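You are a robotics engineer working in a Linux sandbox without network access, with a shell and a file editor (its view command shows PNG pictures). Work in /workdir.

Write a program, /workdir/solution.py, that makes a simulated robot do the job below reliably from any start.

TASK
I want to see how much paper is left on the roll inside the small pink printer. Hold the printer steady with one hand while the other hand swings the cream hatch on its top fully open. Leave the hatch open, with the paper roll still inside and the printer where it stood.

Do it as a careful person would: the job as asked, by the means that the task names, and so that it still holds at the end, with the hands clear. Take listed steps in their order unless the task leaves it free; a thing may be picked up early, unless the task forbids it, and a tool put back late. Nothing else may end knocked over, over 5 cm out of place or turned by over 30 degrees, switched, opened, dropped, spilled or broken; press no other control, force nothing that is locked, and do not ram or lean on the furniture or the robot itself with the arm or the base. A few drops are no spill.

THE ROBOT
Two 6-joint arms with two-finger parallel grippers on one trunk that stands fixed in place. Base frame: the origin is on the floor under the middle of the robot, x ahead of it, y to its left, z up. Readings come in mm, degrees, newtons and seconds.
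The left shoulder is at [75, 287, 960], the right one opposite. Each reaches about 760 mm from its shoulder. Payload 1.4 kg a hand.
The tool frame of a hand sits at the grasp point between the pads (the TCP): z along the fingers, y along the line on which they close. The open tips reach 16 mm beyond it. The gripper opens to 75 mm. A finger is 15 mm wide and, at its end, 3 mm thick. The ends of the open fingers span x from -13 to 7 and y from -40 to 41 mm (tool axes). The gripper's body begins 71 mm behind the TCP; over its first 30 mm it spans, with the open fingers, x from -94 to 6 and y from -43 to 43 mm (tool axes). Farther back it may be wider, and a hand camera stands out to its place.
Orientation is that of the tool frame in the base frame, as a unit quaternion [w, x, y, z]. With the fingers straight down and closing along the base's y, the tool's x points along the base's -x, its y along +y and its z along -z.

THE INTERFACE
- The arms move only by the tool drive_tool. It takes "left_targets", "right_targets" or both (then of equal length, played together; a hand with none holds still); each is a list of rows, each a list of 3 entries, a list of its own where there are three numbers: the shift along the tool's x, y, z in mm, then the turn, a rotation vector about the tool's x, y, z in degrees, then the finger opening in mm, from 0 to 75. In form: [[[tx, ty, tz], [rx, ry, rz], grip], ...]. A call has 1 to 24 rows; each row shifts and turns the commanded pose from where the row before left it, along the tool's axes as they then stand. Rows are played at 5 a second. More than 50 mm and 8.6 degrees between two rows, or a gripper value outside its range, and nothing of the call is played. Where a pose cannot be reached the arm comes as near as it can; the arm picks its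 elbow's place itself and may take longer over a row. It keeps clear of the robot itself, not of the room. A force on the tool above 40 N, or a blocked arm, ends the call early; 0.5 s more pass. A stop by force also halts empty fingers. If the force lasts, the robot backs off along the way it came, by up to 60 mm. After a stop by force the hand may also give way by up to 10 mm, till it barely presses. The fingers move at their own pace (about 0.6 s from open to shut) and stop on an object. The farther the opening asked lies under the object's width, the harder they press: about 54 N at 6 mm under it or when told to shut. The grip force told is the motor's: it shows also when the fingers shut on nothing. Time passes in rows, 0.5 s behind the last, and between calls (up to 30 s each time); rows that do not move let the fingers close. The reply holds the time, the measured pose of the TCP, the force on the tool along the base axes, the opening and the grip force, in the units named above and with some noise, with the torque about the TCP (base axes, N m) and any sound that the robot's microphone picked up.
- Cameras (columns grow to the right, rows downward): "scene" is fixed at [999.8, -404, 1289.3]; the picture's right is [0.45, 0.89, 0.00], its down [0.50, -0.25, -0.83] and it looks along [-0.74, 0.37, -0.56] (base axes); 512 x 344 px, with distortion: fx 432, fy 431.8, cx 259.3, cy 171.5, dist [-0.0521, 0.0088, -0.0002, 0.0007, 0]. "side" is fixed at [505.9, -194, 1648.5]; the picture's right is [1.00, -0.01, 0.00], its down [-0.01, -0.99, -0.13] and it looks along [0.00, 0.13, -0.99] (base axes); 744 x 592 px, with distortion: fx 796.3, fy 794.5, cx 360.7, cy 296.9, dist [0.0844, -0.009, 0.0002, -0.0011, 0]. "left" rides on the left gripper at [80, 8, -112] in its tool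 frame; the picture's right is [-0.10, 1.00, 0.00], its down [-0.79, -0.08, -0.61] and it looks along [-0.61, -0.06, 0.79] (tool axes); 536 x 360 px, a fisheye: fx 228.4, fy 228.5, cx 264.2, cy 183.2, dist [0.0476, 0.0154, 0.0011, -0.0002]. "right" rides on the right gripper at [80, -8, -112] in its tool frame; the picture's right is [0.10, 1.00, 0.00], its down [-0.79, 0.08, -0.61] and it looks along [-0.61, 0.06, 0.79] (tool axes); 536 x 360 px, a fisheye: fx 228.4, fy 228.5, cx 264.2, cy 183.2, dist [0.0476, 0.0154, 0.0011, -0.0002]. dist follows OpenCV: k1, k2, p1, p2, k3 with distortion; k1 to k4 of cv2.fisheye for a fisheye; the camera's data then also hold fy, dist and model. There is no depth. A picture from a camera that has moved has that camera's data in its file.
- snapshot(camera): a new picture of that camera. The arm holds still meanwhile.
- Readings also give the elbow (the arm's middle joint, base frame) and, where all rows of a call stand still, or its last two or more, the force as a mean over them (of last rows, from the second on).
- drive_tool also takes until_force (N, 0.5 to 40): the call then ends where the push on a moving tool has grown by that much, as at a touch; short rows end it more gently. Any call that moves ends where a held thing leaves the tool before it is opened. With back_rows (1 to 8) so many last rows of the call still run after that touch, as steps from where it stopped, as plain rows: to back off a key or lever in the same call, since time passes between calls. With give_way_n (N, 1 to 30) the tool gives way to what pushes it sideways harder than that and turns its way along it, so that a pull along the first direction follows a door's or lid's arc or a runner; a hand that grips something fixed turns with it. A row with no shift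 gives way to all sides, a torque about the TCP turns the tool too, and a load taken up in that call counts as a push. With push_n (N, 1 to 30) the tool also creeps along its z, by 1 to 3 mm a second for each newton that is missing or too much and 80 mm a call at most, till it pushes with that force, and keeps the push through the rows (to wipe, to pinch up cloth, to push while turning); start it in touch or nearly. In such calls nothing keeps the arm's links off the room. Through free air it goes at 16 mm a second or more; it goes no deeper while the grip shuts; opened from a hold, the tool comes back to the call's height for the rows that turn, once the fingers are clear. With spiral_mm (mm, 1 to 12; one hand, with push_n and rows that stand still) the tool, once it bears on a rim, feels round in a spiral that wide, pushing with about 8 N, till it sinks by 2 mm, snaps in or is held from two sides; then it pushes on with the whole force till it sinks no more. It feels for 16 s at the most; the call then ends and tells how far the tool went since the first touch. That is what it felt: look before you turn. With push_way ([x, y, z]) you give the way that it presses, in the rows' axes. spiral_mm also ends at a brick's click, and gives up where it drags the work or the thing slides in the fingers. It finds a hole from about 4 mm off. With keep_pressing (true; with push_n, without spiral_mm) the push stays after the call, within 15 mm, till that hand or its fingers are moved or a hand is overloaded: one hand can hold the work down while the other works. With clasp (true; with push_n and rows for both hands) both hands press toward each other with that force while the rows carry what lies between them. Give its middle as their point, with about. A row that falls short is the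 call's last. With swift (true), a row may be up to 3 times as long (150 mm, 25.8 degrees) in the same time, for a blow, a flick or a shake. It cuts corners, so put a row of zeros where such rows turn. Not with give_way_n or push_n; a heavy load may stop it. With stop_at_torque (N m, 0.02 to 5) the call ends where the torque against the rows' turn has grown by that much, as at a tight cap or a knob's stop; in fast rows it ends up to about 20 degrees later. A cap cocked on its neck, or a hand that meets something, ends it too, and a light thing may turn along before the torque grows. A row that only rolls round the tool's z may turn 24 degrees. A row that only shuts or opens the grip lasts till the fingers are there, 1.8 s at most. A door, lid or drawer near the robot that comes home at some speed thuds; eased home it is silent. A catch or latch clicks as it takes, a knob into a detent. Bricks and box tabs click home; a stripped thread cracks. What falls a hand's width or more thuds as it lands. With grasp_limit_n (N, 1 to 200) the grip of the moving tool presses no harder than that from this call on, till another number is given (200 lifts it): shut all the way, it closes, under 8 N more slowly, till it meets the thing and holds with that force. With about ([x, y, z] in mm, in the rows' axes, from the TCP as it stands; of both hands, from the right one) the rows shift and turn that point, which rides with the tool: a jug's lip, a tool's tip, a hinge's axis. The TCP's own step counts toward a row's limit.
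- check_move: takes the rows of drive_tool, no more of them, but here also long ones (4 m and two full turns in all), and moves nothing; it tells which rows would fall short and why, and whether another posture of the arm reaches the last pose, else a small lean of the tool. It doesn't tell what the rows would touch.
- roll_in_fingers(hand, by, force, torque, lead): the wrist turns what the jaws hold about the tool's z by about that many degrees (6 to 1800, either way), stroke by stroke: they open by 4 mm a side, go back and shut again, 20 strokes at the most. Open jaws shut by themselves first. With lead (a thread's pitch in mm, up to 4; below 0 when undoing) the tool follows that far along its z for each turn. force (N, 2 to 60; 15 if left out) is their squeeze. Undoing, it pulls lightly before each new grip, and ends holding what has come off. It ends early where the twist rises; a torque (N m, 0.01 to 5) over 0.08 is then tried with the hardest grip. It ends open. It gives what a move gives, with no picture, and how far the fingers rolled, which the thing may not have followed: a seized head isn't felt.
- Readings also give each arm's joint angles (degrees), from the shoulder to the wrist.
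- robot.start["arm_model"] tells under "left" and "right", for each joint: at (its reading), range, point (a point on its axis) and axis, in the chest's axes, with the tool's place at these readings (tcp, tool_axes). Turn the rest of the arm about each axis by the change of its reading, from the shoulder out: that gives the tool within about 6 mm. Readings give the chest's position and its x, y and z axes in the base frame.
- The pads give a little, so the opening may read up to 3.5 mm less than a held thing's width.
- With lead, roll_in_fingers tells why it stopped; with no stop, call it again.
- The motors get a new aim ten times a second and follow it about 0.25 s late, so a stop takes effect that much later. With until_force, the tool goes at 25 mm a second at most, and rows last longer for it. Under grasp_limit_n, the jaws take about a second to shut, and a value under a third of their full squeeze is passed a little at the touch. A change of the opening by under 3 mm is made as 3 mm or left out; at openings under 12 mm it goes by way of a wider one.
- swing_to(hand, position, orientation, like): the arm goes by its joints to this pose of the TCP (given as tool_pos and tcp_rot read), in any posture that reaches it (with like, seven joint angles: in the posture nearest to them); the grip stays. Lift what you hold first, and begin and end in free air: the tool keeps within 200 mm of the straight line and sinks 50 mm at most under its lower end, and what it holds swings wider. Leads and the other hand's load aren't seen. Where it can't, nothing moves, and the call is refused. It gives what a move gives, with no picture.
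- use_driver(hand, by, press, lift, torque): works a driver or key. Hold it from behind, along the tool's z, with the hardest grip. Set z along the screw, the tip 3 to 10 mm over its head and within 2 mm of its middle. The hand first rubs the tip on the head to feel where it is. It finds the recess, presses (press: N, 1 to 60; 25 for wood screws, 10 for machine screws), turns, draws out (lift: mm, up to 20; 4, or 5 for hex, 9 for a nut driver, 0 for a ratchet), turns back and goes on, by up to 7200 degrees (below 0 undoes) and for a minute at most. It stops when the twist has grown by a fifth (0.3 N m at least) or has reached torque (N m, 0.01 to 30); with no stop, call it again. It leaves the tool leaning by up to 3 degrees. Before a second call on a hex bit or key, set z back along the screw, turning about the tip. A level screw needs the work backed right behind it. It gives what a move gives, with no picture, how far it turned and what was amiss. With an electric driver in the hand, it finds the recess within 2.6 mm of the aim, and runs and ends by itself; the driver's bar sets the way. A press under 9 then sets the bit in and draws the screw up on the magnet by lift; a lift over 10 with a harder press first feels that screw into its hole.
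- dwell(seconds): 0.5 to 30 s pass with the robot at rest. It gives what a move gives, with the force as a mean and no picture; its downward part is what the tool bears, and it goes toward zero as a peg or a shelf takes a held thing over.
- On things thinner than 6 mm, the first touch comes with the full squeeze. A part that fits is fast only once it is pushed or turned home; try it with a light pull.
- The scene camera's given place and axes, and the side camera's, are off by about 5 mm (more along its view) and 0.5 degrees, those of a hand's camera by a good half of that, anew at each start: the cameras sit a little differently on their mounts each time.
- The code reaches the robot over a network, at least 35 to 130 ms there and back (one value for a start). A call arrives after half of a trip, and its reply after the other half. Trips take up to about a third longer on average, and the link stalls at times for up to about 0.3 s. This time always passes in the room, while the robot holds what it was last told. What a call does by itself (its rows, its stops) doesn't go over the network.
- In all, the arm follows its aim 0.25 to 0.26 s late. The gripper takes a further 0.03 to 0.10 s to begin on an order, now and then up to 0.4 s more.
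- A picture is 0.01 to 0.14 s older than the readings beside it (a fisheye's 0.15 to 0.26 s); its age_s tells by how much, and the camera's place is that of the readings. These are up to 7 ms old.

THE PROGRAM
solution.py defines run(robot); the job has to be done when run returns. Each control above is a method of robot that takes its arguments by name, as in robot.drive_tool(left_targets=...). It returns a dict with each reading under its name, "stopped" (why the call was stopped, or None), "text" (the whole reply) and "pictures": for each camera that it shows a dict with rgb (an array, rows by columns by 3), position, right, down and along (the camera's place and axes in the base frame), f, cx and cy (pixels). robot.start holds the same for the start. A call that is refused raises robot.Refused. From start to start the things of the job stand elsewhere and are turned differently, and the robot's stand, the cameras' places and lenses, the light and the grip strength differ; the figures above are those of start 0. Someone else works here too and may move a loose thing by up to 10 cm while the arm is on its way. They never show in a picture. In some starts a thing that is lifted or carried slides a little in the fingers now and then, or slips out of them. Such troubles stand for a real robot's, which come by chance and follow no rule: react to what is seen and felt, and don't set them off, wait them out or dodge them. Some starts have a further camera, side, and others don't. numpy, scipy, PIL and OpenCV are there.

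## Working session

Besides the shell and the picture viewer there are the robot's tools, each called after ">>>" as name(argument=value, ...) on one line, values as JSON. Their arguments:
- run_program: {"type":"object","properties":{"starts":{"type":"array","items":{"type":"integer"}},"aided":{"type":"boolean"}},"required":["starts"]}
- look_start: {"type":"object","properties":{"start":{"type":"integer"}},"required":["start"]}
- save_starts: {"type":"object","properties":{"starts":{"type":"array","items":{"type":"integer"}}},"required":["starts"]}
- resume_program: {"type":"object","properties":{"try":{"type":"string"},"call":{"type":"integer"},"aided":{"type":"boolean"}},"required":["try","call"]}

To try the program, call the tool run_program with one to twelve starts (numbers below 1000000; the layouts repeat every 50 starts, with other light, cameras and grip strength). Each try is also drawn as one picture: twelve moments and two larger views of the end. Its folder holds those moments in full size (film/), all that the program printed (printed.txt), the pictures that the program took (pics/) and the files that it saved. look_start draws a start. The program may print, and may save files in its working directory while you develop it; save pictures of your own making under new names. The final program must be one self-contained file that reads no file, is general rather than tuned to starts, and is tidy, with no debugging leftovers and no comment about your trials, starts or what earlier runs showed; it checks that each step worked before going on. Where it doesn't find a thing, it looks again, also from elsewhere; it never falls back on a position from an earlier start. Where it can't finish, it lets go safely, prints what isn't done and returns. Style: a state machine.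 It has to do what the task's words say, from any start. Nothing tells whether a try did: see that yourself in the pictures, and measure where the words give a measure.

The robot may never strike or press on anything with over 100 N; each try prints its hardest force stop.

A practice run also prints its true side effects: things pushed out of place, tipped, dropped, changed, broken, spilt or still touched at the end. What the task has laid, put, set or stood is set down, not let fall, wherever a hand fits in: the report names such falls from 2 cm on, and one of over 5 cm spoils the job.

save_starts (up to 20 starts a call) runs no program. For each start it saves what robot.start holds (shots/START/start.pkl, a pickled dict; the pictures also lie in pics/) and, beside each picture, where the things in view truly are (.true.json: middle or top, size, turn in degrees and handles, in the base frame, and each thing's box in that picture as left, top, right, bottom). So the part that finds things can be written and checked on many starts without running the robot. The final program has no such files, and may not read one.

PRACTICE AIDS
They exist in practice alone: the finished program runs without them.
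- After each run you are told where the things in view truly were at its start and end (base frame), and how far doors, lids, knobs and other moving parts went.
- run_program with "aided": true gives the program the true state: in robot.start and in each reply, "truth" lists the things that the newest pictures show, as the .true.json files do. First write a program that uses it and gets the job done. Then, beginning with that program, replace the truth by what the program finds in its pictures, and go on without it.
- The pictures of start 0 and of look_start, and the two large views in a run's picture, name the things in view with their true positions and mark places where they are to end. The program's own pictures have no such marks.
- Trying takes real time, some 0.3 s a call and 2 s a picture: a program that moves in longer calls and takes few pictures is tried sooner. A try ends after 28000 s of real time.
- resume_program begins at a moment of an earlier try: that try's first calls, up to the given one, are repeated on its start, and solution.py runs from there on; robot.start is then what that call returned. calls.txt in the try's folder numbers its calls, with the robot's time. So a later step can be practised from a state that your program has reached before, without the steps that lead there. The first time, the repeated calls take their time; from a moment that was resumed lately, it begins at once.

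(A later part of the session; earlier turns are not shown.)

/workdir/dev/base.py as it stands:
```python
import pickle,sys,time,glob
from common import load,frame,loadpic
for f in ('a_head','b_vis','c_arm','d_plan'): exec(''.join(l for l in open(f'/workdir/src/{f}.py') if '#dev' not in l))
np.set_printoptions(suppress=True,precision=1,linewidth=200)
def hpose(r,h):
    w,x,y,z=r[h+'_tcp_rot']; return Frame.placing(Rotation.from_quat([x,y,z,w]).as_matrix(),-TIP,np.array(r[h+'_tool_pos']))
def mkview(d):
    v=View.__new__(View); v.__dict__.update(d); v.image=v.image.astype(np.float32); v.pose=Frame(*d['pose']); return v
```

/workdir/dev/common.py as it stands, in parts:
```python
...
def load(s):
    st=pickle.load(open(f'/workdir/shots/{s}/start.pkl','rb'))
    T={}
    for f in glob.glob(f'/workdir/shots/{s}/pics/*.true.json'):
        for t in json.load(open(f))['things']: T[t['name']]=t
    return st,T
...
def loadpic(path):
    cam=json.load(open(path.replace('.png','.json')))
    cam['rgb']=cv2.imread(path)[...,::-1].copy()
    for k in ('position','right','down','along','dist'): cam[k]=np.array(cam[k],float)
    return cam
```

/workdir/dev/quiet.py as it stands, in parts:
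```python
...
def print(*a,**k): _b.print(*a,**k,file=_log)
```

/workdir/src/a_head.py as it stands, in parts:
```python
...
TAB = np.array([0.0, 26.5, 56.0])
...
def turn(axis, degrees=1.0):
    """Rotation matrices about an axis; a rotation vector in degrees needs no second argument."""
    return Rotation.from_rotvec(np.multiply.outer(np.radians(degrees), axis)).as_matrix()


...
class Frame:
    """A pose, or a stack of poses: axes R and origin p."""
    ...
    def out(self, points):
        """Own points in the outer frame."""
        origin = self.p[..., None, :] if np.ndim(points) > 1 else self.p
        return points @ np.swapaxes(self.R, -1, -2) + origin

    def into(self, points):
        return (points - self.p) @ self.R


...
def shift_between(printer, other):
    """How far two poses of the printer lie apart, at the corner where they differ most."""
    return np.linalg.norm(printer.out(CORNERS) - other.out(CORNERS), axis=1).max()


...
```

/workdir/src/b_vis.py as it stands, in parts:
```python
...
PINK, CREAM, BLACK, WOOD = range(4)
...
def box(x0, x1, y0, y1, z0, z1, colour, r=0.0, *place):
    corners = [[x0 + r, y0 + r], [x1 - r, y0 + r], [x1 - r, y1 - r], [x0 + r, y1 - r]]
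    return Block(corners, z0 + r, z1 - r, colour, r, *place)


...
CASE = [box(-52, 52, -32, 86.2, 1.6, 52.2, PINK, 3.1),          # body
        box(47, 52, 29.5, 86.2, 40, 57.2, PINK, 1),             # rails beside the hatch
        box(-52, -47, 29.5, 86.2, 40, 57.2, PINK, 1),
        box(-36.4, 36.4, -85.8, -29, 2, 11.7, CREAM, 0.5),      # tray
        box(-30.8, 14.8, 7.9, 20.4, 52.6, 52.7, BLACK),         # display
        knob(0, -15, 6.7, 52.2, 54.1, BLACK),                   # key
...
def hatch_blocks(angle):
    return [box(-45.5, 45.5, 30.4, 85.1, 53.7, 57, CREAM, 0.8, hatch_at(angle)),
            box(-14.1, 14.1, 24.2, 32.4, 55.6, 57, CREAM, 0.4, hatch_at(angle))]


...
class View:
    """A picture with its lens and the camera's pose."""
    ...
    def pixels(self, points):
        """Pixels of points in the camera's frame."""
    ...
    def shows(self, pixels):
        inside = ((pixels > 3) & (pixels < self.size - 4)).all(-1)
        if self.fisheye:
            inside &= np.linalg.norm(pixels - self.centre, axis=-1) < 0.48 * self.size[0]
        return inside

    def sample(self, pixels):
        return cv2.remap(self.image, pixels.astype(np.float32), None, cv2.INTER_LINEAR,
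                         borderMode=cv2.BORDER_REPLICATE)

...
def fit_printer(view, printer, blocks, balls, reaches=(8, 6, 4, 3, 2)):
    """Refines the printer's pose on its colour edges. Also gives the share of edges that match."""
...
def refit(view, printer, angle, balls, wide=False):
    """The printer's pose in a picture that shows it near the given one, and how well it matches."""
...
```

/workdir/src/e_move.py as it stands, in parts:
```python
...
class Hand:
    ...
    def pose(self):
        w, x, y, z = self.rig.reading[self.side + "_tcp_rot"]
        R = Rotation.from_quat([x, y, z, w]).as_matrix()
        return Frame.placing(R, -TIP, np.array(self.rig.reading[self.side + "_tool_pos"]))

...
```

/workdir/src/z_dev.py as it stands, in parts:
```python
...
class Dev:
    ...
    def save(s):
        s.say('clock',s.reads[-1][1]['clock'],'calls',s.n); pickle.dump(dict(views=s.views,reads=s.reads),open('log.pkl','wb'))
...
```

View /tmp/m309.png

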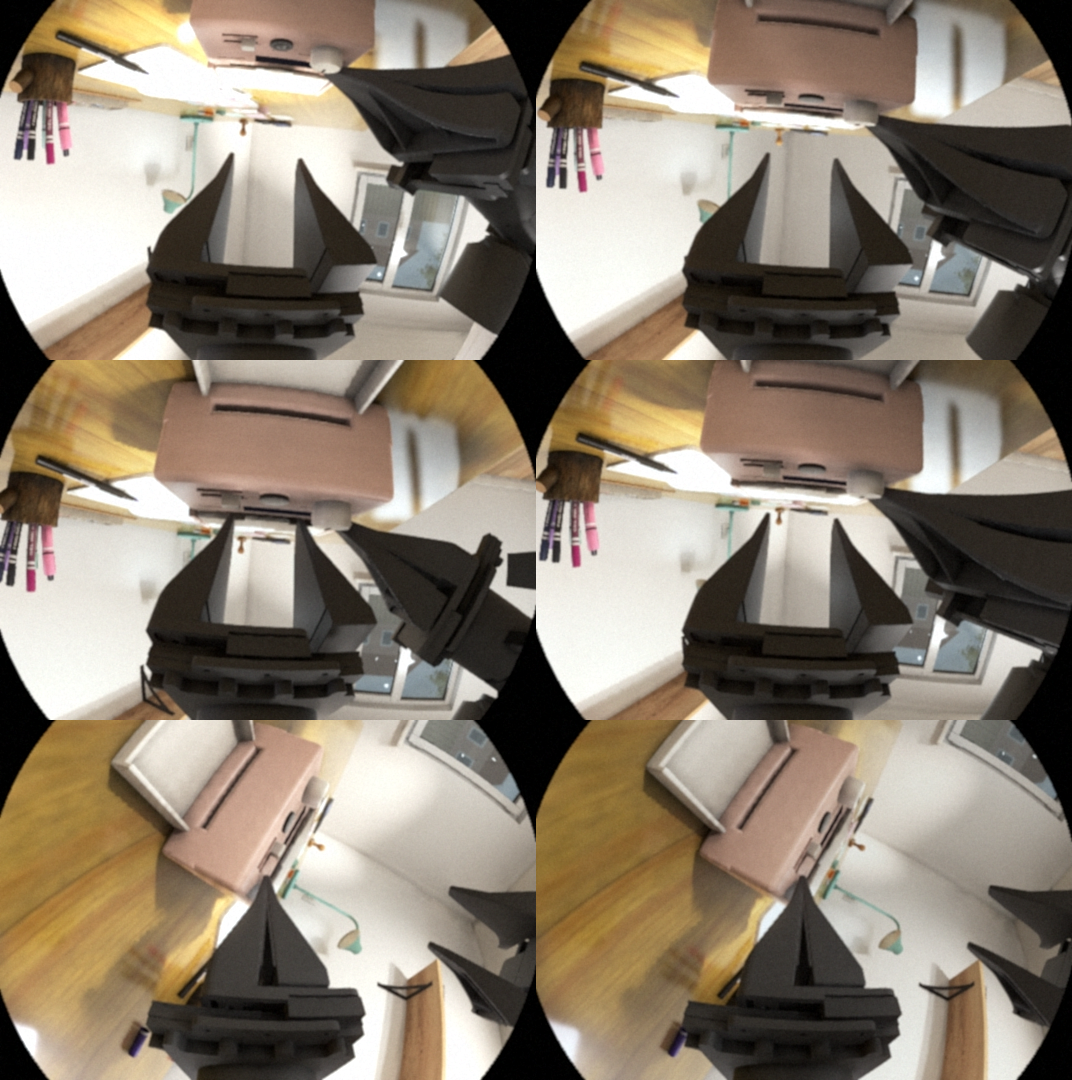

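```bash
cd /workdir; cat dev/tref.py | head -70; echo ----; cat dev/common.py | head -40; ls runs | tr '\n' ' ' | cut -c1-2500; ls runs/030_start259/pics | head -12; nproc
```

```text
from base import *
L=pickle.load(open('../runs/015_start1/log.pkl','rb'))
W=Frame.placing(turn(np.array([-0.5,-0.2,-166])),TOP_MIDDLE,np.array([568.2,-110.2,801]))
V={v['n']:v for v in L['views']}; g=np.random.default_rng(0)
for n in (5,6,8,25,73,85,107,130,152,174,198):
    view=mkview(V[n]['view']); b=V[n]['balls']; a=V[n]['angle']; t=time.time()
    p,q=refit(view,W,a,b,True); t=time.time()-t; out=[]
    for k in range(6):
        eye=p.into(view.pose.p); G=Frame.placing(turn(unit(g.normal(size=3))*6)@p.R,eye,view.pose.p+22*unit(g.normal(size=3)))
        p2,q2=refit(view,G,a,b,True); out.append('%.2f/%.0f'%(q2,shift_between(p,p2)))
    print(n,V[n]['cam'],'%.2f %.1fs'%(q,t),*out,flush=True)
----
import pickle, json, glob, os, numpy as np, cv2
def load(s):
    st=pickle.load(open(f'/workdir/shots/{s}/start.pkl','rb'))
    T={}
    for f in glob.glob(f'/workdir/shots/{s}/pics/*.true.json'):
        for t in json.load(open(f))['things']: T[t['name']]=t
    return st,T
def project(cam,P):
    P=np.asarray(P,float)-np.asarray(cam['position'])
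    x=P@np.asarray(cam['right']);y=P@np.asarray(cam['down']);z=P@np.asarray(cam['along'])
    d=cam.get('dist'); fy=cam.get('fy',cam['f'])
    if cam.get('model')=='fisheye':
        r=np.hypot(x,y); th=np.arctan2(r,z); t2=th*th
        td=th*(1+t2*(d[0]+t2*(d[1]+t2*(d[2]+t2*d[3]))))
        s=td/np.maximum(r,1e-9); u=x*s; v=y*s
    else:
        a=x/z;b=y/z;r2=a*a+b*b
        k=1+r2*(d[0]+r2*(d[1]+r2*d[4]))
        u=a*k+2*d[2]*a*b+d[3]*(r2+2*a*a); v=b*k+d[2]*(r2+2*b*b)+2*d[3]*a*b
    return np.stack([cam['f']*u+cam['cx'],fy*v+cam['cy']],-1)
def frame(T):
    p=T['thermal printer']; a=np.radians(p['yaw'])
    R=np.array([[np.cos(a),-np.sin(a),0],[np.sin(a),np.cos(a),0],[0,0,1]])
    o=np.array([p['centre'][0],p['centre'][1],p['foot_top_z'][0]])
    return o,R
def loadpic(path):
    cam=json.load(open(path.replace('.png','.json')))
    cam['rgb']=cv2.imread(path)[...,::-1].copy()
    for k in ('position','right','down','along','dist'): cam[k]=np.array(cam[k],float)
    return cam
003_start0 004_start24 004_start8 005_start24 006_start24 007_start24 008_start11 008_start3 009_start11 009_start3 010_start11 010_start3 011_start11 011_start24 011_start3 011_start7 012_start11 012_start3 012_start7 013_start11 013_start19 013_start22 013_start25 014_start1 014_start11 015_start1 015_start11 015_start19 016_start1 016_start15 016_start16 016_start27 016_start33 016_start34 016_start4 016_start9 017_start0 017_start10 017_start12 017_start13 017_start2 017_start3 017_start5 017_start6 017_start65 017_start66 018_start0 018_start15 018_start17 018_start2 018_start21 018_start30 019_start14 019_start18 019_start20 019_start22 019_start23 019_start25 019_start7 019_start8 020_start24 020_start26 020_start28 020_start29 020_start31 020_start32 021_start104 021_start111 021_start133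 021_start152 021_start163 021_start184 021_start51 021_start59 022_start133 022_start59 023_start200 023_start203 023_start205 023_start206 023_start207 023_start208 023_start210 023_start212 023_start214 023_start215 023_start216 023_start217 024_start218 024_start219 024_start220 024_start221 024_start222 024_start223 024_start224 024_start225 024_start226 024_start227 024_start228 024_start229 025_start35 025_start36 025_start37 025_start38 025_start39 025_start40 025_start41 025_start42 025_start43 025_start44 025_start45 025_start46 026_start37 028_start135 028_start35 028_start37 028_start85 029_start35 029_start85 030_start251 030_start259 030_start265 030_start296 031_start330 031_start331 031_start332 031_start333 031_start334 031_start335 031_start337 031_start340 031_start341 031_start47 031_start48 031_start49 032_start300 032_start301 032_start302 032_start303 032_start304 032_start305 032_start306 032_start307 032_start308 032_start309 032_start310 032_start311 
000_left.json
000_left.png
000_right.json
000_right.png
000_scene.json
000_scene.png
000_side.json
000_side.png
003_scene.json
003_scene.png
004_side.json
004_side.png
2
```

```bash
cd /workdir; cat dev/base.py; echo ----; cat src/z_dev.py; echo ----; ls runs/*/log.pkl | wc -l; cmp solution.py good_031.py && echo same
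```

```text
import pickle,sys,time,glob
from common import load,frame,loadpic
for f in ('a_head','b_vis','c_arm','d_plan'): exec(''.join(l for l in open(f'/workdir/src/{f}.py') if '#dev' not in l))
np.set_printoptions(suppress=True,precision=1,linewidth=200)
def hpose(r,h):
    w,x,y,z=r[h+'_tcp_rot']; return Frame.placing(Rotation.from_quat([x,y,z,w]).as_matrix(),-TIP,np.array(r[h+'_tool_pos']))
def mkview(d):
    v=View.__new__(View); v.__dict__.update(d); v.image=v.image.astype(np.float32); v.pose=Frame(*d['pose']); return v
----


import pickle, time
np.set_printoptions(suppress=True, precision=1, linewidth=200)
class Dev:
    best={}
    def wrap(s, robot):
        s.robot=robot; s.start=robot.start; s.Refused=robot.Refused; s.n=0; s.f=open('log.txt','w',buffering=1); s.views=[]; s.T={}; s.upd(robot.start); s.reads=[]; s.job=None
        s.T0=dict(s.T); s.aided=bool(s.T); s.seen=set()
        if OPT.get('noside'):
            s.start=dict(s.start); s.start['pictures']={k:v for k,v in s.start['pictures'].items() if k!='side'}
        return s
    def upd(s,r):
        t=r.get('truth')
        if isinstance(t,dict): t=t.get('things',t)
        if t: s.T.update({x['name']:x for x in t})
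    def say(s,*a): print(*a,file=s.f)
    def drive_tool(s,**k):
        r=s.robot.drive_tool(**k); s.n+=1; s.reads.append((s.n,{a:b for a,b in r.items() if a not in('pictures','truth','text')}))
        extra=[l for l in r['text'].split('\n') if not l.startswith(('clock','left_','right_','left joints','right joints','chest','stops so far'))]
        if extra: s.say('   !! #%d'%s.n,extra)
        return r
    def swing_to(s,**k):
        r=s.robot.swing_to(**k); s.n+=1; s.reads.append((s.n,{a:b for a,b in r.items() if a not in('pictures','truth','text')})); return r
    def snapshot(s,**k):
        r=s.robot.snapshot(**k); s.n+=1; s.upd(r); return r
    def truth(s):
        p=s.T.get('thermal printer',{}); p0=s.T0.get('thermal printer'); return 'lid %s d %s %d %d'%(s.T.get('thermal printer lid',{}).get('now'),np.subtract(p['centre'],p0['centre']).astype(int),p['yaw']-p0['yaw'],p['tilt']) if p else ''
    def view(s,c,v):
        j=s.job; import copy; d=dict(v.__dict__); d['image']=np.clip(v.image+.5,0,255).astype(np.uint8); d['pose']=(v.pose.R,v.pose.p)
        pr=j.rig.hands[c].printer if c in j.rig.hands else j.printer
        s.views.append(dict(n=s.n,cam=c,view=d,balls=j.rig.balls(),printer=pr and (pr.R,pr.p),T=dict(s.T),angle=j.angle))
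    def force(s,h):
        t=STIFFNESS*np.radians(h.command-h.q); w=1/np.array([.5,.7,.7,.15,.1,.1])
        return h.printer.R.T@np.linalg.lstsq(h.arm.levers(h.q)*w[:,None],t*w,rcond=None)[0]
    def look(s,h,pr,q):
        s.say('   #%d look'%s.n,h.side[0],'%.2f'%q,'d',h.printer.into(pr.out(TOP_MIDDLE))-TOP_MIDDLE,'%.0f'%np.linalg.norm(rotvec(h.printer.R.T@pr.R)),'toe',pr.into(h.arm.hand(h.posture).out(TOE)))
    def plan(s,p): p and s.say('   plan',p.opener.side,*p.way.pose.args,p.way.end,s.best[p.score])
    def pull(s,j,F):
        a=j.tab_angle(); t=''
        if 0<F<12 and a<8: return
        if s.aided: j.rig.view('scene'); t=s.truth()
        x=j.opener.local.out(j.grip)
        s.say('   #%d pull'%s.n,F,'ang %.1f r %.1f x %.1f'%(a,np.linalg.norm((x-HINGE)[1:]),x[0]),'F',s.force(j.opener).round(),'w',j.opener.width,'| H',s.force(j.holder).round(),t)
    def allcams(s,j):
        for c in [*j.rig.fixed_cameras,'left','right']: j.rig.view(c)
        s.say('   #%d cams'%s.n,s.truth())
    def hook(s,name,j):
        if name in HOOKS: HOOKS[name](j)
    def save(s):
        s.say('clock',s.reads[-1][1]['clock'],'calls',s.n); pickle.dump(dict(views=s.views,reads=s.reads),open('log.pkl','wb'))
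DEV=Dev(); HOOKS={}; OPT={}
def _run(job):
    DEV.job=job
    try: job.run()
    except Exception:
        import traceback; DEV.say(traceback.format_exc()); print('CRASH')
    DEV.save()
DEV.run=_run
----
79
same
```

```bash
cd /workdir/dev; cat > tslot.py <<'E'
from base import *
acc=[];keep=[]
xs,zs=np.meshgrid(np.arange(-56,56,.125),np.arange(56,0,-.125))
P=np.dstack([xs,0*xs-32,zs])
for f in sorted(glob.glob('../runs/0[123]*/log.pkl')):
    if f<'../runs/017': continue
    L=pickle.load(open(f,'rb'))
    for v in L['views']:
        if v['cam'] not in('left','right') or not v.get('printer'): continue
        pr=Frame(*v['printer']); eye=pr.into(np.array(v['view']['pose'][1]))
        if np.linalg.norm(eye)>330 or eye[1]>-50: continue
        view=mkview(v['view'])
        p,q=fit_printer(view,pr,CASE+hatch_blocks(v['angle']),v['balls'])
        eye=p.into(view.pose.p)
        if q>0.7 and eye[1]<-80:
            px=view.pixels(view.pose.into(p.out(P.reshape(-1,3)))).reshape(*xs.shape,2)
            if view.shows(px[250]).mean()>.95: acc.append((eye,view.sample(px),f,v['n']))
print(len(acc))
acc.sort(key=lambda a:(a[0][2]-20)/(-a[0][1]-32))
rows=[]
for part in np.array_split(np.arange(len(acc)),4):
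    m=np.median([acc[i][1] for i in part],0); rows.append(m)
    g=m.mean(2); col=g[:,300:600].mean(1); sel=(zs[:,0]>13)&(zs[:,0]<35); c=col[sel]; z=zs[sel,0]
    half=(np.median(c)+c.min())/2; zz=z[c<half]
    r=g[(zs[:,0]>zz.min())&(zs[:,0]<zz.max())].mean(0); s2=abs(xs[0])<42; xx=xs[0][s2][r[s2]<(r[s2].max()+r[s2].min())/2]
    print('slope %.2f'%np.mean([(acc[i][0][2]-20)/(-acc[i][0][1]-32) for i in part]),'z',zz.min(),zz.max(),'x',xx.min(),xx.max(),c.min(),np.median(c))
cv2.imwrite('/tmp/slot.png',cv2.resize(np.vstack([np.hstack(rows[:2]),np.hstack(rows[2:])])[...,::-1],None,fx=.6,fy=.6))
E
time python tslot.py
```

```text
259
slope 0.84 z 17.375 21.25 x -29.75 30.375 71.17272 148.51186
slope 1.08 z 17.625 21.5 x -30.0 30.125 84.19907 146.74474
slope 1.31 z 17.375 21.25 x -30.0 30.25 71.06194 123.9899
slope 2.01 z 15.125 21.625 x -29.625 30.875 91.30872 122.47784[ WARN:0@61.479] global loadsave.cpp:1063 imwrite_ Unsupported depth image for selected encoder is fallbacked to CV_8U.

real	1m1.772s
user	1m30.650s
sys	0m3.510s
```

View /tmp/slot.png

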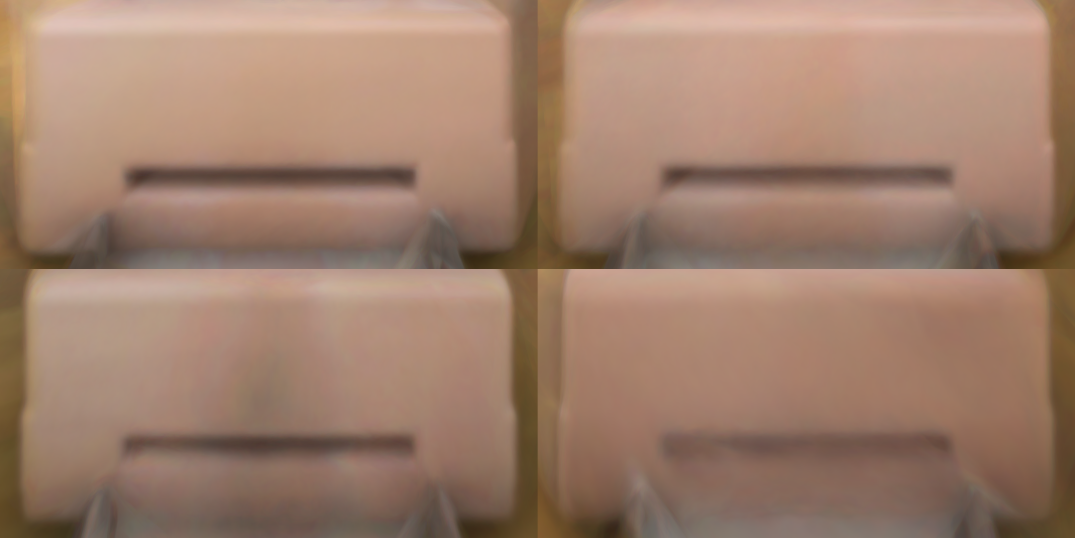

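```bash
cd /workdir/dev; cat > tslot2.py <<'E'
from base import *
SLOT=[box(-30,30.2,-32.2,-32.1,17.5,21.3,BLACK)]
rows=[]
for f in sorted(glob.glob('../runs/0[123]*/log.pkl')):
    if f<'../runs/017': continue
    L=pickle.load(open(f,'rb'))
    for v in L['views']:
        if not v.get('printer'): continue
        pr=Frame(*v['printer']); eye=pr.into(np.array(v['view']['pose'][1]))
        if eye[1]>-33: continue
        view=mkview(v['view']); a=v['angle']
        p,q=fit_printer(view,pr,CASE+hatch_blocks(a),v['balls'])
        p2,q2=fit_printer(view,pr,CASE+SLOT+hatch_blocks(a),v['balls'])
        rows.append((view.fisheye,np.linalg.norm(eye),eye[2],q,q2,*(p.into(p2.out(TAB))-TAB),np.linalg.norm(pr.into(p.out(TAB))-TAB),np.linalg.norm(pr.into(p2.out(TAB))-TAB)))
R=np.array(rows,float); np.save('/tmp/slot.npy',R)
np.set_printoptions(precision=2)
for name,m in (('fixed',R[:,0]==0),('far',(R[:,0]==1)&(R[:,1]>330)),('near high',(R[:,0]==1)&(R[:,1]<330)&(R[:,2]>130)),('near mid',(R[:,0]==1)&(R[:,1]<330)&(R[:,2]<130)&(R[:,2]>100)),('near low',(R[:,0]==1)&(R[:,1]<330)&(R[:,2]<100))):
    r=R[m&(R[:,3:5].max(1)>0.35)]
    print(name,m.sum(),len(r),'old',np.percentile(r[:,3],[2,10,50]),'new',np.percentile(r[:,4],[2,10,50]),'dTab med',np.median(r[:,5:8],0),'p95',np.percentile(abs(r[:,5:8]),95,0),'step',np.median(r[:,8:10],0))
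E
time python tslot2.py
```

```text
fixed 298 297 old [0.63 0.68 0.87] new [0.63 0.69 0.86] dTab med [-0.    0.01 -0.  ] p95 [0.63 1.17 1.77] step [5.61 5.69]
far 150 70 old [0.29 0.63 0.8 ] new [0.22 0.33 0.76] dTab med [-0.    0.2  -0.14] p95 [ 2.79 12.32 14.81] step [13.51 13.56]
near high 242 191 old [0.37 0.57 0.84] new [0.36 0.45 0.83] dTab med [-0.    0.08 -0.03] p95 [0.28 0.69 0.35] step [3.42 3.42]
near mid 224 218 old [0.56 0.62 0.74] new [0.59 0.64 0.76] dTab med [-0.01  0.05 -0.  ] p95 [0.26 0.78 0.3 ] step [1.2 1.2]
near low 180 165 old [0.31 0.49 0.63] new [0.45 0.54 0.67] dTab med [-0.02 -0.26  0.04] p95 [1.21 2.55 0.76] step [1.24 1.59]
real	2m33.173s
user	2m31.678s
sys	0m1.016s
```

```bash
cd /workdir/dev; cat > tslot3.py <<'E'
from base import *
import base
SLOT=[box(-30,30.2,-32.2,-32.1,17.5,21.3,BLACK)]
OLD=list(CASE); nb=np.zeros((0,4))
d='../runs/032_start309/pics/'
for seq,yaw,c in (([22,28,30,31],-21,[550,109]),([60,66,68,70,73,83,87,98,104,109,110],-21,[550,109]),([138,143,145,148,149],-21,[550,109]),([189,191,193,195,202,204,208,210,211],-46,[528,123])):
    for extra in ([],SLOT):
        CASE[:]=OLD+extra
        pr=Frame(turn(Z,yaw),[*c,750]); out=[]
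        for i,n in enumerate(seq):
            view=View(loadpic(d+'%03d_right.png'%n))
            p,q=refit(view,pr,0,nb,i==0)
            out.append('%.2f/%.0f/z%.0f'%(q,shift_between(p,pr),p.into(view.pose.p)[2]))
            if q>.35: pr=p
        print(len(extra),*out,flush=True)
E
time python tslot3.py
```

```text
0 0.78/14/z156 0.54/5/z115 0.24/6/z82 0.30/6/z82
1 0.78/14/z156 0.54/5/z115 0.37/7/z84 0.37/1/z84
0 0.86/11/z192 0.83/1/z154 0.56/3/z113 0.56/2/z99 0.43/6/z83 0.39/2/z79 0.38/3/z87 0.37/4/z80 0.36/3/z84 0.34/4/z78 0.35/3/z78
1 0.86/11/z192 0.83/1/z154 0.62/3/z113 0.63/2/z99 0.41/6/z82 0.39/2/z79 0.44/3/z86 0.44/3/z80 0.40/3/z84 0.41/2/z79 0.38/0/z79
0 0.80/13/z174 0.65/3/z137 0.45/5/z94 0.32/3/z81 0.31/4/z81
1 0.80/13/z174 0.65/3/z137 0.49/5/z93 0.38/3/z80 0.35/2/z81
0 0.73/20/z191 0.66/7/z150 0.57/3/z113 0.53/0/z98 0.39/4/z80 0.39/1/z79 0.36/2/z78 0.37/7/z72 0.25/0/z72
1 0.73/21/z192 0.69/7/z150 0.61/3/z113 0.54/0/z98 0.45/3/z79 0.47/1/z78 0.41/1/z78 0.39/26/z75 0.41/6/z83
real	0m12.401s
user	0m18.177s
sys	0m0.160s
```

>>> run_program(starts=[312,313,314,315,316,317,318,319,320,321,322,323], aided=false)

```text
start 312: the program ran to its end; ended at 91 s after 82 calls; force stops 0; side effects: none; picture: runs/033_start312/film.png
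truly, at the start (base frame, mm): thermal printer middle [531.0, 58.0, 778.0], turned 118.0 degrees; thermal printer lid middle [481.0, 31.0, 805.0], turned to -0.0 degrees (shut 0.0, open 105.0); thermal printer power switch middle [537.0, 83.0, 805.0], slid to 0.0 (shut 0.0, open 10.0); print key middle [544.0, 65.0, 802.0], slid to -0.0 (shut 0.0, open 2.0); thermal printer design dial middle [555.0, 40.0, 807.0], turned to -0.0 degrees (shut -45.0, open 45.0)
truly, at the end (base frame, mm): thermal printer middle [531.0, 58.0, 778.0], turned 118.0 degrees; thermal printer lid middle [447.0, 13.0, 831.0], turned to 105.0 degrees (shut 0.0, open 105.0); thermal printer power switch middle [537.0, 83.0, 805.0], slid to 0.0 (shut 0.0, open 10.0); print key middle [544.0, 65.0, 802.0], slid to -0.0 (shut 0.0, open 2.0); paper roll middle [483.0, 33.0, 779.0], turned 118.0 degrees; thermal printer design dial middle [555.0, 40.0, 807.0], turned to -0.0 degrees (shut -45.0, open 45.0)
truly, parts that move: thermal printer lid turns from 0 (shut) to 105 (open) degrees: -0 at the start, -0 to 105 on the way, 105 at the end; thermal printer power switch slides from 0 (shut) to 10 (open) mm: 0 at the start, 0 to 0 on the way, 0 at the end; print key slides from 0 (shut) to 2 (open) mm: -0 at the start, -0 to -0 on the way, -0 at the end; thermal printer design dial turns from -45 (shut) to 45 (open) degrees: -0 at the start, -0 to -0 on the way, -0 at the end; october page turns from 0 (shut) to 178 (open) degrees: -0 at the start, -0 to -0 on the way, -0 at the end; blank page turns from 0 (shut) to 178 (open) degrees: -0 at the start, -0 to -0 on the way, -0 at the end; tracker page turns from 0 (shut) to 124 (open) degrees: -0.3 at the start, -0.3 to -0.3 on the way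, -0.3 at the end
Done: the hatch is fully open, the roll is inside and the printer is where it stood.

start 313: the program ran to its end; ended at 80 s after 71 calls; force stops 0; side effects: none; picture: runs/033_start313/film.png
truly, at the start (base frame, mm): thermal printer middle [593.0, -103.0, 778.0], turned 140.0 degrees; thermal printer lid middle [556.0, -146.0, 805.0], turned to -0.0 degrees (shut 0.0, open 105.0); thermal printer power switch middle [589.0, -77.0, 805.0], slid to 0.0 (shut 0.0, open 10.0); print key middle [603.0, -91.0, 802.0], slid to -0.0 (shut 0.0, open 2.0); thermal printer design dial middle [623.0, -111.0, 807.0], turned to -0.0 degrees (shut -45.0, open 45.0)
truly, at the end (base frame, mm): thermal printer middle [595.0, -102.0, 778.0], turned 140.0 degrees; thermal printer lid middle [534.0, -175.0, 831.0], turned to 105.0 degrees (shut 0.0, open 105.0); paper roll middle [560.0, -144.0, 779.0], turned 140.0 degrees; thermal printer power switch middle [591.0, -77.0, 805.0], slid to 0.0 (shut 0.0, open 10.0); print key middle [604.0, -90.0, 802.0], slid to -0.0 (shut 0.0, open 2.0); thermal printer design dial middle [625.0, -110.0, 807.0], turned to -0.0 degrees (shut -45.0, open 45.0)
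truly, parts that move: thermal printer lid turns from 0 (shut) to 105 (open) degrees: -0 at the start, -0 to 105 on the way, 105 at the end; thermal printer power switch slides from 0 (shut) to 10 (open) mm: 0 at the start, 0 to 0 on the way, 0 at the end; print key slides from 0 (shut) to 2 (open) mm: -0 at the start, -0 to -0 on the way, -0 at the end; thermal printer design dial turns from -45 (shut) to 45 (open) degrees: -0 at the start, -0 to -0 on the way, -0 at the end; october page turns from 0 (shut) to 178 (open) degrees: -0 at the start, -0 to -0 on the way, -0 at the end; blank page turns from 0 (shut) to 178 (open) degrees: -0 at the start, -0 to -0 on the way, -0 at the end
Done: the hatch is fully open, the roll is inside and the printer is where it stood.

start 314: the program ran to its end; ended at 83 s after 66 calls; force stops 0; side effects: none; picture: runs/033_start314/film.png
truly, at the start (base frame, mm): thermal printer middle [482.0, 20.0, 778.0], turned -18.0 degrees; thermal printer lid middle [500.0, 75.0, 805.0], turned to -0.0 degrees (shut 0.0, open 105.0); thermal printer design dial middle [452.0, 17.0, 807.0], turned to -0.0 degrees (shut -45.0, open 45.0); print key middle [478.0, 6.0, 802.0], slid to -0.0 (shut 0.0, open 2.0); thermal printer power switch middle [495.0, -2.0, 805.0], slid to 0.0 (shut 0.0, open 10.0); striped planet sticker middle [721.0, 279.0, 766.0], turned -90.0 degrees; coral sunburst sticker middle [719.0, 305.0, 766.0], turned -90.0 degrees
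truly, at the end (base frame, mm): thermal printer middle [482.0, 20.0, 778.0], turned -18.0 degrees; thermal printer lid middle [512.0, 110.0, 831.0], turned to 105.0 degrees (shut 0.0, open 105.0); paper roll middle [499.0, 71.0, 779.0], turned -18.0 degrees; thermal printer design dial middle [452.0, 16.0, 807.0], turned to -0.0 degrees (shut -45.0, open 45.0); print key middle [478.0, 6.0, 802.0], slid to -0.0 (shut 0.0, open 2.0); thermal printer power switch middle [495.0, -2.0, 805.0], slid to 0.0 (shut 0.0, open 10.0)
truly, parts that move: thermal printer lid turns from 0 (shut) to 105 (open) degrees: -0 at the start, -0 to 105 on the way, 105 at the end; thermal printer design dial turns from -45 (shut) to 45 (open) degrees: -0 at the start, -0 to -0 on the way, -0 at the end; print key slides from 0 (shut) to 2 (open) mm: -0 at the start, -0 to -0 on the way, -0 at the end; thermal printer power switch slides from 0 (shut) to 10 (open) mm: 0 at the start, 0 to 0 on the way, 0 at the end; october page turns from 0 (shut) to 178 (open) degrees: -0 at the start, -0 to -0 on the way, -0 at the end; blank page turns from 0 (shut) to 178 (open) degrees: -0 at the start, -0 to -0 on the way, -0 at the end; tracker page turns from 0 (shut) to 124 (open) degrees: -0.3 at the start, -0.3 to -0.3 on the way, -0.3 at the end; tracker page fold turns from 0 (shut) to 60 (open) degrees: 0 at the start, 0 to 0 on the way, 0 at the end
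Done: the hatch is fully open, the roll is inside and the printer is where it stood.

start 315: the program ran to its end; ended at 127 s after 101 calls; force stops 0; side effects: none; picture: runs/033_start315/film.png
truly, at the start (base frame, mm): thermal printer middle [591.0, 69.0, 778.0], turned -53.0 degrees; thermal printer lid middle [636.0, 103.0, 805.0], turned to -0.0 degrees (shut 0.0, open 105.0); thermal printer design dial middle [563.0, 83.0, 807.0], turned to -0.0 degrees (shut -45.0, open 45.0); print key middle [579.0, 60.0, 802.0], slid to -0.0 (shut 0.0, open 2.0); thermal printer power switch middle [589.0, 43.0, 805.0], slid to 0.0 (shut 0.0, open 10.0)
truly, at the end (base frame, mm): thermal printer middle [591.0, 63.0, 778.0], turned -57.0 degrees; thermal printer lid middle [670.0, 115.0, 831.0], turned to 105.0 degrees (shut 0.0, open 105.0); thermal printer design dial middle [565.0, 79.0, 807.0], turned to -0.0 degrees (shut -45.0, open 45.0); print key middle [578.0, 55.0, 802.0], slid to -0.0 (shut 0.0, open 2.0)
truly, parts that move: thermal printer lid turns from 0 (shut) to 105 (open) degrees: -0 at the start, -0 to 105 on the way, 105 at the end; thermal printer design dial turns from -45 (shut) to 45 (open) degrees: -0 at the start, -0 to -0 on the way, -0 at the end; print key slides from 0 (shut) to 2 (open) mm: -0 at the start, -0 to -0 on the way, -0 at the end; thermal printer power switch slides from 0 (shut) to 10 (open) mm: 0 at the start, 0 to 0 on the way, 0 at the end; october page turns from 0 (shut) to 178 (open) degrees: -0 at the start, -0 to -0 on the way, -0 at the end; blank page turns from 0 (shut) to 178 (open) degrees: -0 at the start, -0 to -0 on the way, -0 at the end
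Step unlatch failed: a move of the right arm ended early: stopped in row 3 (right hand): the held thing left the tool; the commanded pose is now the measured one.
Done: the hatch is fully open, the roll is inside and the printer is where it stood.

start 316: the program ran to its end; ended at 81 s after 70 calls; force stops 0; side effects: none; picture: runs/033_start316/film.png
truly, at the start (base frame, mm): thermal printer middle [590.0, 126.0, 778.0], turned 99.0 degrees; thermal printer lid middle [533.0, 117.0, 805.0], turned to -0.0 degrees (shut 0.0, open 105.0); thermal printer power switch middle [604.0, 148.0, 805.0], slid to 0.0 (shut 0.0, open 10.0); print key middle [605.0, 129.0, 802.0], slid to -0.0 (shut 0.0, open 2.0); thermal printer design dial middle [607.0, 101.0, 807.0], turned to -0.0 degrees (shut -45.0, open 45.0)
truly, at the end (base frame, mm): thermal printer middle [590.0, 126.0, 778.0], turned 98.0 degrees; thermal printer lid middle [496.0, 112.0, 831.0], turned to 105.0 degrees (shut 0.0, open 105.0); paper roll middle [537.0, 119.0, 779.0], turned 98.0 degrees; thermal printer power switch middle [604.0, 148.0, 805.0], slid to 0.0 (shut 0.0, open 10.0); print key middle [605.0, 129.0, 802.0], slid to -0.0 (shut 0.0, open 2.0); thermal printer design dial middle [607.0, 101.0, 807.0], turned to 0.0 degrees (shut -45.0, open 45.0)
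truly, parts that move: thermal printer lid turns from 0 (shut) to 105 (open) degrees: -0 at the start, -0 to 105 on the way, 105 at the end; thermal printer power switch slides from 0 (shut) to 10 (open) mm: 0 at the start, 0 to 0 on the way, 0 at the end; print key slides from 0 (shut) to 2 (open) mm: -0 at the start, -0 to -0 on the way, -0 at the end; thermal printer design dial turns from -45 (shut) to 45 (open) degrees: -0 at the start, -0 to -0 on the way, 0 at the end; october page turns from 0 (shut) to 178 (open) degrees: -0 at the start, -0 to -0 on the way, -0 at the end; blank page turns from 0 (shut) to 178 (open) degrees: -0 at the start, -0 to -0 on the way, -0 at the end
Done: the hatch is fully open, the roll is inside and the printer is where it stood.

start 317: the program ran to its end; ended at 76 s after 67 calls; force stops 0; side effects: none; picture: runs/033_start317/film.png
truly, at the start (base frame, mm): thermal printer middle [552.0, 94.0, 778.0], turned -154.0 degrees; thermal printer lid middle [577.0, 43.0, 805.0], turned to -0.0 degrees (shut 0.0, open 105.0); thermal printer power switch middle [527.0, 101.0, 805.0], slid to 0.0 (shut 0.0, open 10.0); print key middle [545.0, 108.0, 802.0], slid to -0.0 (shut 0.0, open 2.0); thermal printer design dial middle [571.0, 118.0, 807.0], turned to -0.0 degrees (shut -45.0, open 45.0)
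truly, at the end (base frame, mm): thermal printer middle [552.0, 94.0, 778.0], turned -154.0 degrees; thermal printer lid middle [593.0, 9.0, 831.0], turned to 104.9 degrees (shut 0.0, open 105.0); thermal printer power switch middle [527.0, 101.0, 805.0], slid to 0.0 (shut 0.0, open 10.0); print key middle [545.0, 107.0, 802.0], slid to -0.0 (shut 0.0, open 2.0); thermal printer design dial middle [571.0, 118.0, 807.0], turned to 0.0 degrees (shut -45.0, open 45.0)
truly, parts that move: thermal printer lid turns from 0 (shut) to 105 (open) degrees: -0 at the start, -0 to 105 on the way, 104.9 at the end; thermal printer power switch slides from 0 (shut) to 10 (open) mm: 0 at the start, 0 to 0 on the way, 0 at the end; print key slides from 0 (shut) to 2 (open) mm: -0 at the start, -0 to -0 on the way, -0 at the end; thermal printer design dial turns from -45 (shut) to 45 (open) degrees: -0 at the start, -0 to -0 on the way, 0 at the end; october page turns from 0 (shut) to 178 (open) degrees: -0 at the start, -0 to -0 on the way, -0 at the end; blank page turns from 0 (shut) to 178 (open) degrees: -0 at the start, -0 to -0 on the way, -0 at the end
Done: the hatch is fully open, the roll is inside and the printer is where it stood.

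start 318: the program ran to its end; ended at 143 s after 125 calls; force stops 0; side effects: none; picture: runs/033_start318/film.png
truly, at the start (base frame, mm): thermal printer middle [612.0, 81.0, 778.0], turned -112.0 degrees; thermal printer lid middle [665.0, 60.0, 805.0], turned to -0.0 degrees (shut 0.0, open 105.0); thermal printer power switch middle [589.0, 70.0, 805.0], slid to 0.0 (shut 0.0, open 10.0); thermal printer design dial middle [610.0, 112.0, 807.0], turned to -0.0 degrees (shut -45.0, open 45.0); print key middle [598.0, 87.0, 802.0], slid to -0.0 (shut 0.0, open 2.0)
truly, at the end (base frame, mm): thermal printer middle [609.0, 90.0, 778.0], turned -105.0 degrees; thermal printer lid middle [701.0, 65.0, 831.0], turned to 105.0 degrees (shut 0.0, open 105.0); thermal printer design dial middle [604.0, 121.0, 807.0], turned to -0.0 degrees (shut -45.0, open 45.0); print key middle [595.0, 94.0, 802.0], slid to -0.0 (shut 0.0, open 2.0); thermal printer power switch middle [588.0, 76.0, 805.0], slid to 0.0 (shut 0.0, open 10.0)
truly, parts that move: thermal printer lid turns from 0 (shut) to 105 (open) degrees: -0 at the start, -0 to 105 on the way, 105 at the end; thermal printer power switch slides from 0 (shut) to 10 (open) mm: 0 at the start, 0 to 0 on the way, 0 at the end; thermal printer design dial turns from -45 (shut) to 45 (open) degrees: -0 at the start, -0 to -0 on the way, -0 at the end; print key slides from 0 (shut) to 2 (open) mm: -0 at the start, -0 to -0 on the way, -0 at the end; october page turns from 0 (shut) to 178 (open) degrees: -0 at the start, -0 to -0 on the way, -0 at the end; blank page turns from 0 (shut) to 178 (open) degrees: -0 at the start, -0 to -0 on the way, -0 at the end
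Step unlatch failed: a move of the left arm ended early: stopped in row 2 (left hand): the held thing left the tool; the commanded pose is now the measured one.
Done: the hatch is fully open, the roll is inside and the printer is where it stood.

start 319: the program ran to its end; ended at 83 s after 69 calls; force stops 0; side effects: none; picture: runs/033_start319/film.png
truly, at the start (base frame, mm): thermal printer middle [461.0, -117.0, 778.0], turned -69.0 degrees; thermal printer lid middle [514.0, -97.0, 805.0], turned to -0.0 degrees (shut 0.0, open 105.0); thermal printer design dial middle [439.0, -96.0, 807.0], turned to -0.0 degrees (shut -45.0, open 45.0); thermal printer power switch middle [452.0, -141.0, 805.0], slid to 0.0 (shut 0.0, open 10.0); print key middle [447.0, -122.0, 802.0], slid to -0.0 (shut 0.0, open 2.0)
truly, at the end (base frame, mm): thermal printer middle [461.0, -117.0, 778.0], turned -69.0 degrees; thermal printer lid middle [550.0, -83.0, 831.0], turned to 105.0 degrees (shut 0.0, open 105.0); thermal printer power switch middle [452.0, -141.0, 805.0], slid to 0.0 (shut 0.0, open 10.0); print key middle [447.0, -122.0, 802.0], slid to -0.0 (shut 0.0, open 2.0); thermal printer design dial middle [439.0, -96.0, 807.0], turned to -0.0 degrees (shut -45.0, open 45.0); paper roll middle [511.0, -98.0, 779.0], turned -69.0 degrees
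truly, parts that move: thermal printer lid turns from 0 (shut) to 105 (open) degrees: -0 at the start, -0 to 105 on the way, 105 at the end; thermal printer design dial turns from -45 (shut) to 45 (open) degrees: -0 at the start, -0 to -0 on the way, -0 at the end; thermal printer power switch slides from 0 (shut) to 10 (open) mm: 0 at the start, 0 to 0 on the way, 0 at the end; print key slides from 0 (shut) to 2 (open) mm: -0 at the start, -0 to -0 on the way, -0 at the end; october page turns from 0 (shut) to 178 (open) degrees: -0 at the start, -0 to -0 on the way, -0 at the end
Done: the hatch is fully open, the roll is inside and the printer is where it stood.

start 320: the program ran to its end; ended at 152 s after 116 calls; force stops 0; side effects: printer was pushed out of place; picture: runs/033_start320/film.png
truly, at the start (base frame, mm): thermal printer middle [546.0, 36.0, 778.0], turned 70.0 degrees; thermal printer lid middle [493.0, 56.0, 805.0], turned to -0.0 degrees (shut 0.0, open 105.0); thermal printer design dial middle [549.0, 6.0, 807.0], turned to -0.0 degrees (shut -45.0, open 45.0); print key middle [560.0, 31.0, 802.0], slid to -0.0 (shut 0.0, open 2.0); thermal printer power switch middle [569.0, 48.0, 805.0], slid to 0.0 (shut 0.0, open 10.0)
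truly, at the end (base frame, mm): thermal printer middle [528.0, 110.0, 778.0], turned 99.0 degrees; thermal printer lid middle [434.0, 95.0, 831.0], turned to 105.0 degrees (shut 0.0, open 105.0); thermal printer power switch middle [541.0, 132.0, 805.0], slid to 0.0 (shut 0.0, open 10.0); paper roll middle [475.0, 101.0, 779.0], turned 99.0 degrees; print key middle [543.0, 113.0, 802.0], slid to -0.0 (shut 0.0, open 2.0); thermal printer design dial middle [545.0, 85.0, 807.0], turned to 0.0 degrees (shut -45.0, open 45.0)
truly, parts that move: thermal printer lid turns from 0 (shut) to 105 (open) degrees: -0 at the start, -0 to 105 on the way, 105 at the end; thermal printer design dial turns from -45 (shut) to 45 (open) degrees: -0 at the start, -0 to -0 on the way, 0 at the end; print key slides from 0 (shut) to 2 (open) mm: -0 at the start, -0 to -0 on the way, -0 at the end; thermal printer power switch slides from 0 (shut) to 10 (open) mm: 0 at the start, 0 to 0 on the way, 0 at the end; october page turns from 0 (shut) to 178 (open) degrees: -0 at the start, -0 to -0 on the way, -0 at the end; tracker page turns from 0 (shut) to 124 (open) degrees: -0.3 at the start, -0.3 to -0.3 on the way, -0.3 at the end; tracker page fold turns from 0 (shut) to 60 (open) degrees: 0 at the start, 0 to 0 on the way, 0 at the end; blank page turns from 0 (shut) to 178 (open) degrees: -0 at the start, -0 to -0 on the way, -0 at the end
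Step swing failed: a move of the right arm ended early: right hand out of reach, approached as far as the arm can.
Step withdraw failed: a move of the left arm ended early: left hand out of reach, approached as far as the arm can.
Step withdraw failed: a move of the right arm ended early: right hand out of reach, approached as far as the arm can.
Step withdraw failed: a move of the left arm ended early: left hand out of reach, approached as far as the arm can.
Not done: the hatch is open, but the printer is not where it stood.

start 321: the program ran to its end; ended at 80 s after 67 calls; force stops 0; side effects: none; picture: runs/033_start321/film.png
truly, at the start (base frame, mm): thermal printer middle [536.0, -39.0, 778.0], turned -124.0 degrees; thermal printer lid middle [583.0, -71.0, 805.0], turned to -0.0 degrees (shut 0.0, open 105.0); thermal printer power switch middle [511.0, -46.0, 805.0], slid to 0.0 (shut 0.0, open 10.0); print key middle [523.0, -31.0, 802.0], slid to -0.0 (shut 0.0, open 2.0); thermal printer design dial middle [541.0, -9.0, 807.0], turned to -0.0 degrees (shut -45.0, open 45.0)
truly, at the end (base frame, mm): thermal printer middle [536.0, -39.0, 778.0], turned -124.0 degrees; thermal printer lid middle [615.0, -93.0, 831.0], turned to 105.0 degrees (shut 0.0, open 105.0); thermal printer power switch middle [511.0, -46.0, 805.0], slid to 0.0 (shut 0.0, open 10.0); print key middle [523.0, -31.0, 802.0], slid to -0.0 (shut 0.0, open 2.0)
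truly, parts that move: thermal printer lid turns from 0 (shut) to 105 (open) degrees: -0 at the start, -0 to 105 on the way, 105 at the end; thermal printer power switch slides from 0 (shut) to 10 (open) mm: 0 at the start, 0 to 0 on the way, 0 at the end; print key slides from 0 (shut) to 2 (open) mm: -0 at the start, -0 to -0 on the way, -0 at the end; thermal printer design dial turns from -45 (shut) to 45 (open) degrees: -0 at the start, -0 to -0 on the way, -0 at the end
Done: the hatch is fully open, the roll is inside and the printer is where it stood.

start 322: the program ran to its end; ended at 82 s after 70 calls; force stops 0; side effects: none; picture: runs/033_start322/film.png
truly, at the start (base frame, mm): thermal printer middle [490.0, 10.0, 778.0], turned 29.0 degrees; thermal printer lid middle [462.0, 59.0, 805.0], turned to -0.0 degrees (shut 0.0, open 105.0); thermal printer design dial middle [472.0, -15.0, 807.0], turned to -0.0 degrees (shut -45.0, open 45.0); print key middle [497.0, -3.0, 802.0], slid to -0.0 (shut 0.0, open 2.0); thermal printer power switch middle [515.0, 4.0, 805.0], slid to 0.0 (shut 0.0, open 10.0)
truly, at the end (base frame, mm): thermal printer middle [490.0, 10.0, 778.0], turned 29.0 degrees; thermal printer lid middle [443.0, 93.0, 831.0], turned to 105.0 degrees (shut 0.0, open 105.0); paper roll middle [463.0, 56.0, 779.0], turned 29.0 degrees; thermal printer design dial middle [472.0, -15.0, 807.0], turned to -0.0 degrees (shut -45.0, open 45.0); print key middle [497.0, -3.0, 802.0], slid to -0.0 (shut 0.0, open 2.0); thermal printer power switch middle [515.0, 4.0, 805.0], slid to 0.0 (shut 0.0, open 10.0)
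truly, parts that move: thermal printer lid turns from 0 (shut) to 105 (open) degrees: -0 at the start, -0 to 105 on the way, 105 at the end; thermal printer design dial turns from -45 (shut) to 45 (open) degrees: -0 at the start, -0 to -0 on the way, -0 at the end; print key slides from 0 (shut) to 2 (open) mm: -0 at the start, -0 to -0 on the way, -0 at the end; thermal printer power switch slides from 0 (shut) to 10 (open) mm: 0 at the start, 0 to 0 on the way, 0 at the end; october page turns from 0 (shut) to 178 (open) degrees: -0 at the start, -0 to -0 on the way, -0 at the end; tracker page turns from 0 (shut) to 124 (open) degrees: -0.3 at the start, -0.3 to -0.3 on the way, -0.3 at the end; blank page turns from 0 (shut) to 178 (open) degrees: -0 at the start, -0 to -0 on the way, -0 at the end
Done: the hatch is fully open, the roll is inside and the printer is where it stood.

start 323: the program ran to its end; ended at 83 s after 66 calls; force stops 0; side effects: none; picture: runs/033_start323/film.png
truly, at the start (base frame, mm): thermal printer middle [472.0, 60.0, 778.0], turned 164.0 degrees; thermal printer lid middle [456.0, 5.0, 805.0], turned to -0.0 degrees (shut 0.0, open 105.0); thermal printer power switch middle [458.0, 81.0, 805.0], slid to 0.0 (shut 0.0, open 10.0); print key middle [476.0, 74.0, 802.0], slid to -0.0 (shut 0.0, open 2.0); thermal printer design dial middle [502.0, 64.0, 807.0], turned to -0.0 degrees (shut -45.0, open 45.0)
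truly, at the end (base frame, mm): thermal printer middle [472.0, 60.0, 778.0], turned 164.0 degrees; thermal printer lid middle [445.0, -32.0, 831.0], turned to 105.0 degrees (shut 0.0, open 105.0); thermal printer power switch middle [458.0, 81.0, 805.0], slid to 0.0 (shut 0.0, open 10.0); print key middle [476.0, 74.0, 802.0], slid to -0.0 (shut 0.0, open 2.0); thermal printer design dial middle [502.0, 64.0, 807.0], turned to 0.0 degrees (shut -45.0, open 45.0); paper roll middle [457.0, 8.0, 779.0], turned 164.0 degrees
truly, parts that move: thermal printer lid turns from 0 (shut) to 105 (open) degrees: -0 at the start, -0 to 105 on the way, 105 at the end; thermal printer power switch slides from 0 (shut) to 10 (open) mm: 0 at the start, 0 to 0 on the way, 0 at the end; print key slides from 0 (shut) to 2 (open) mm: -0 at the start, -0 to -0 on the way, -0 at the end; thermal printer design dial turns from -45 (shut) to 45 (open) degrees: -0 at the start, -0 to -0 on the way, 0 at the end; october page turns from 0 (shut) to 178 (open) degrees: -0 at the start, -0 to -0 on the way, -0 at the end; blank page turns from 0 (shut) to 178 (open) degrees: -0 at the start, -0 to -0 on the way, -0 at the end; tracker page turns from 0 (shut) to 124 (open) degrees: -0.3 at the start, -0.3 to -0.3 on the way, -0.3 at the end; tracker page fold turns from 0 (shut) to 60 (open) degrees: 0 at the start, 0 to 0 on the way, 0 at the end
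Done: the hatch is fully open, the roll is inside and the printer is where it stood.
```

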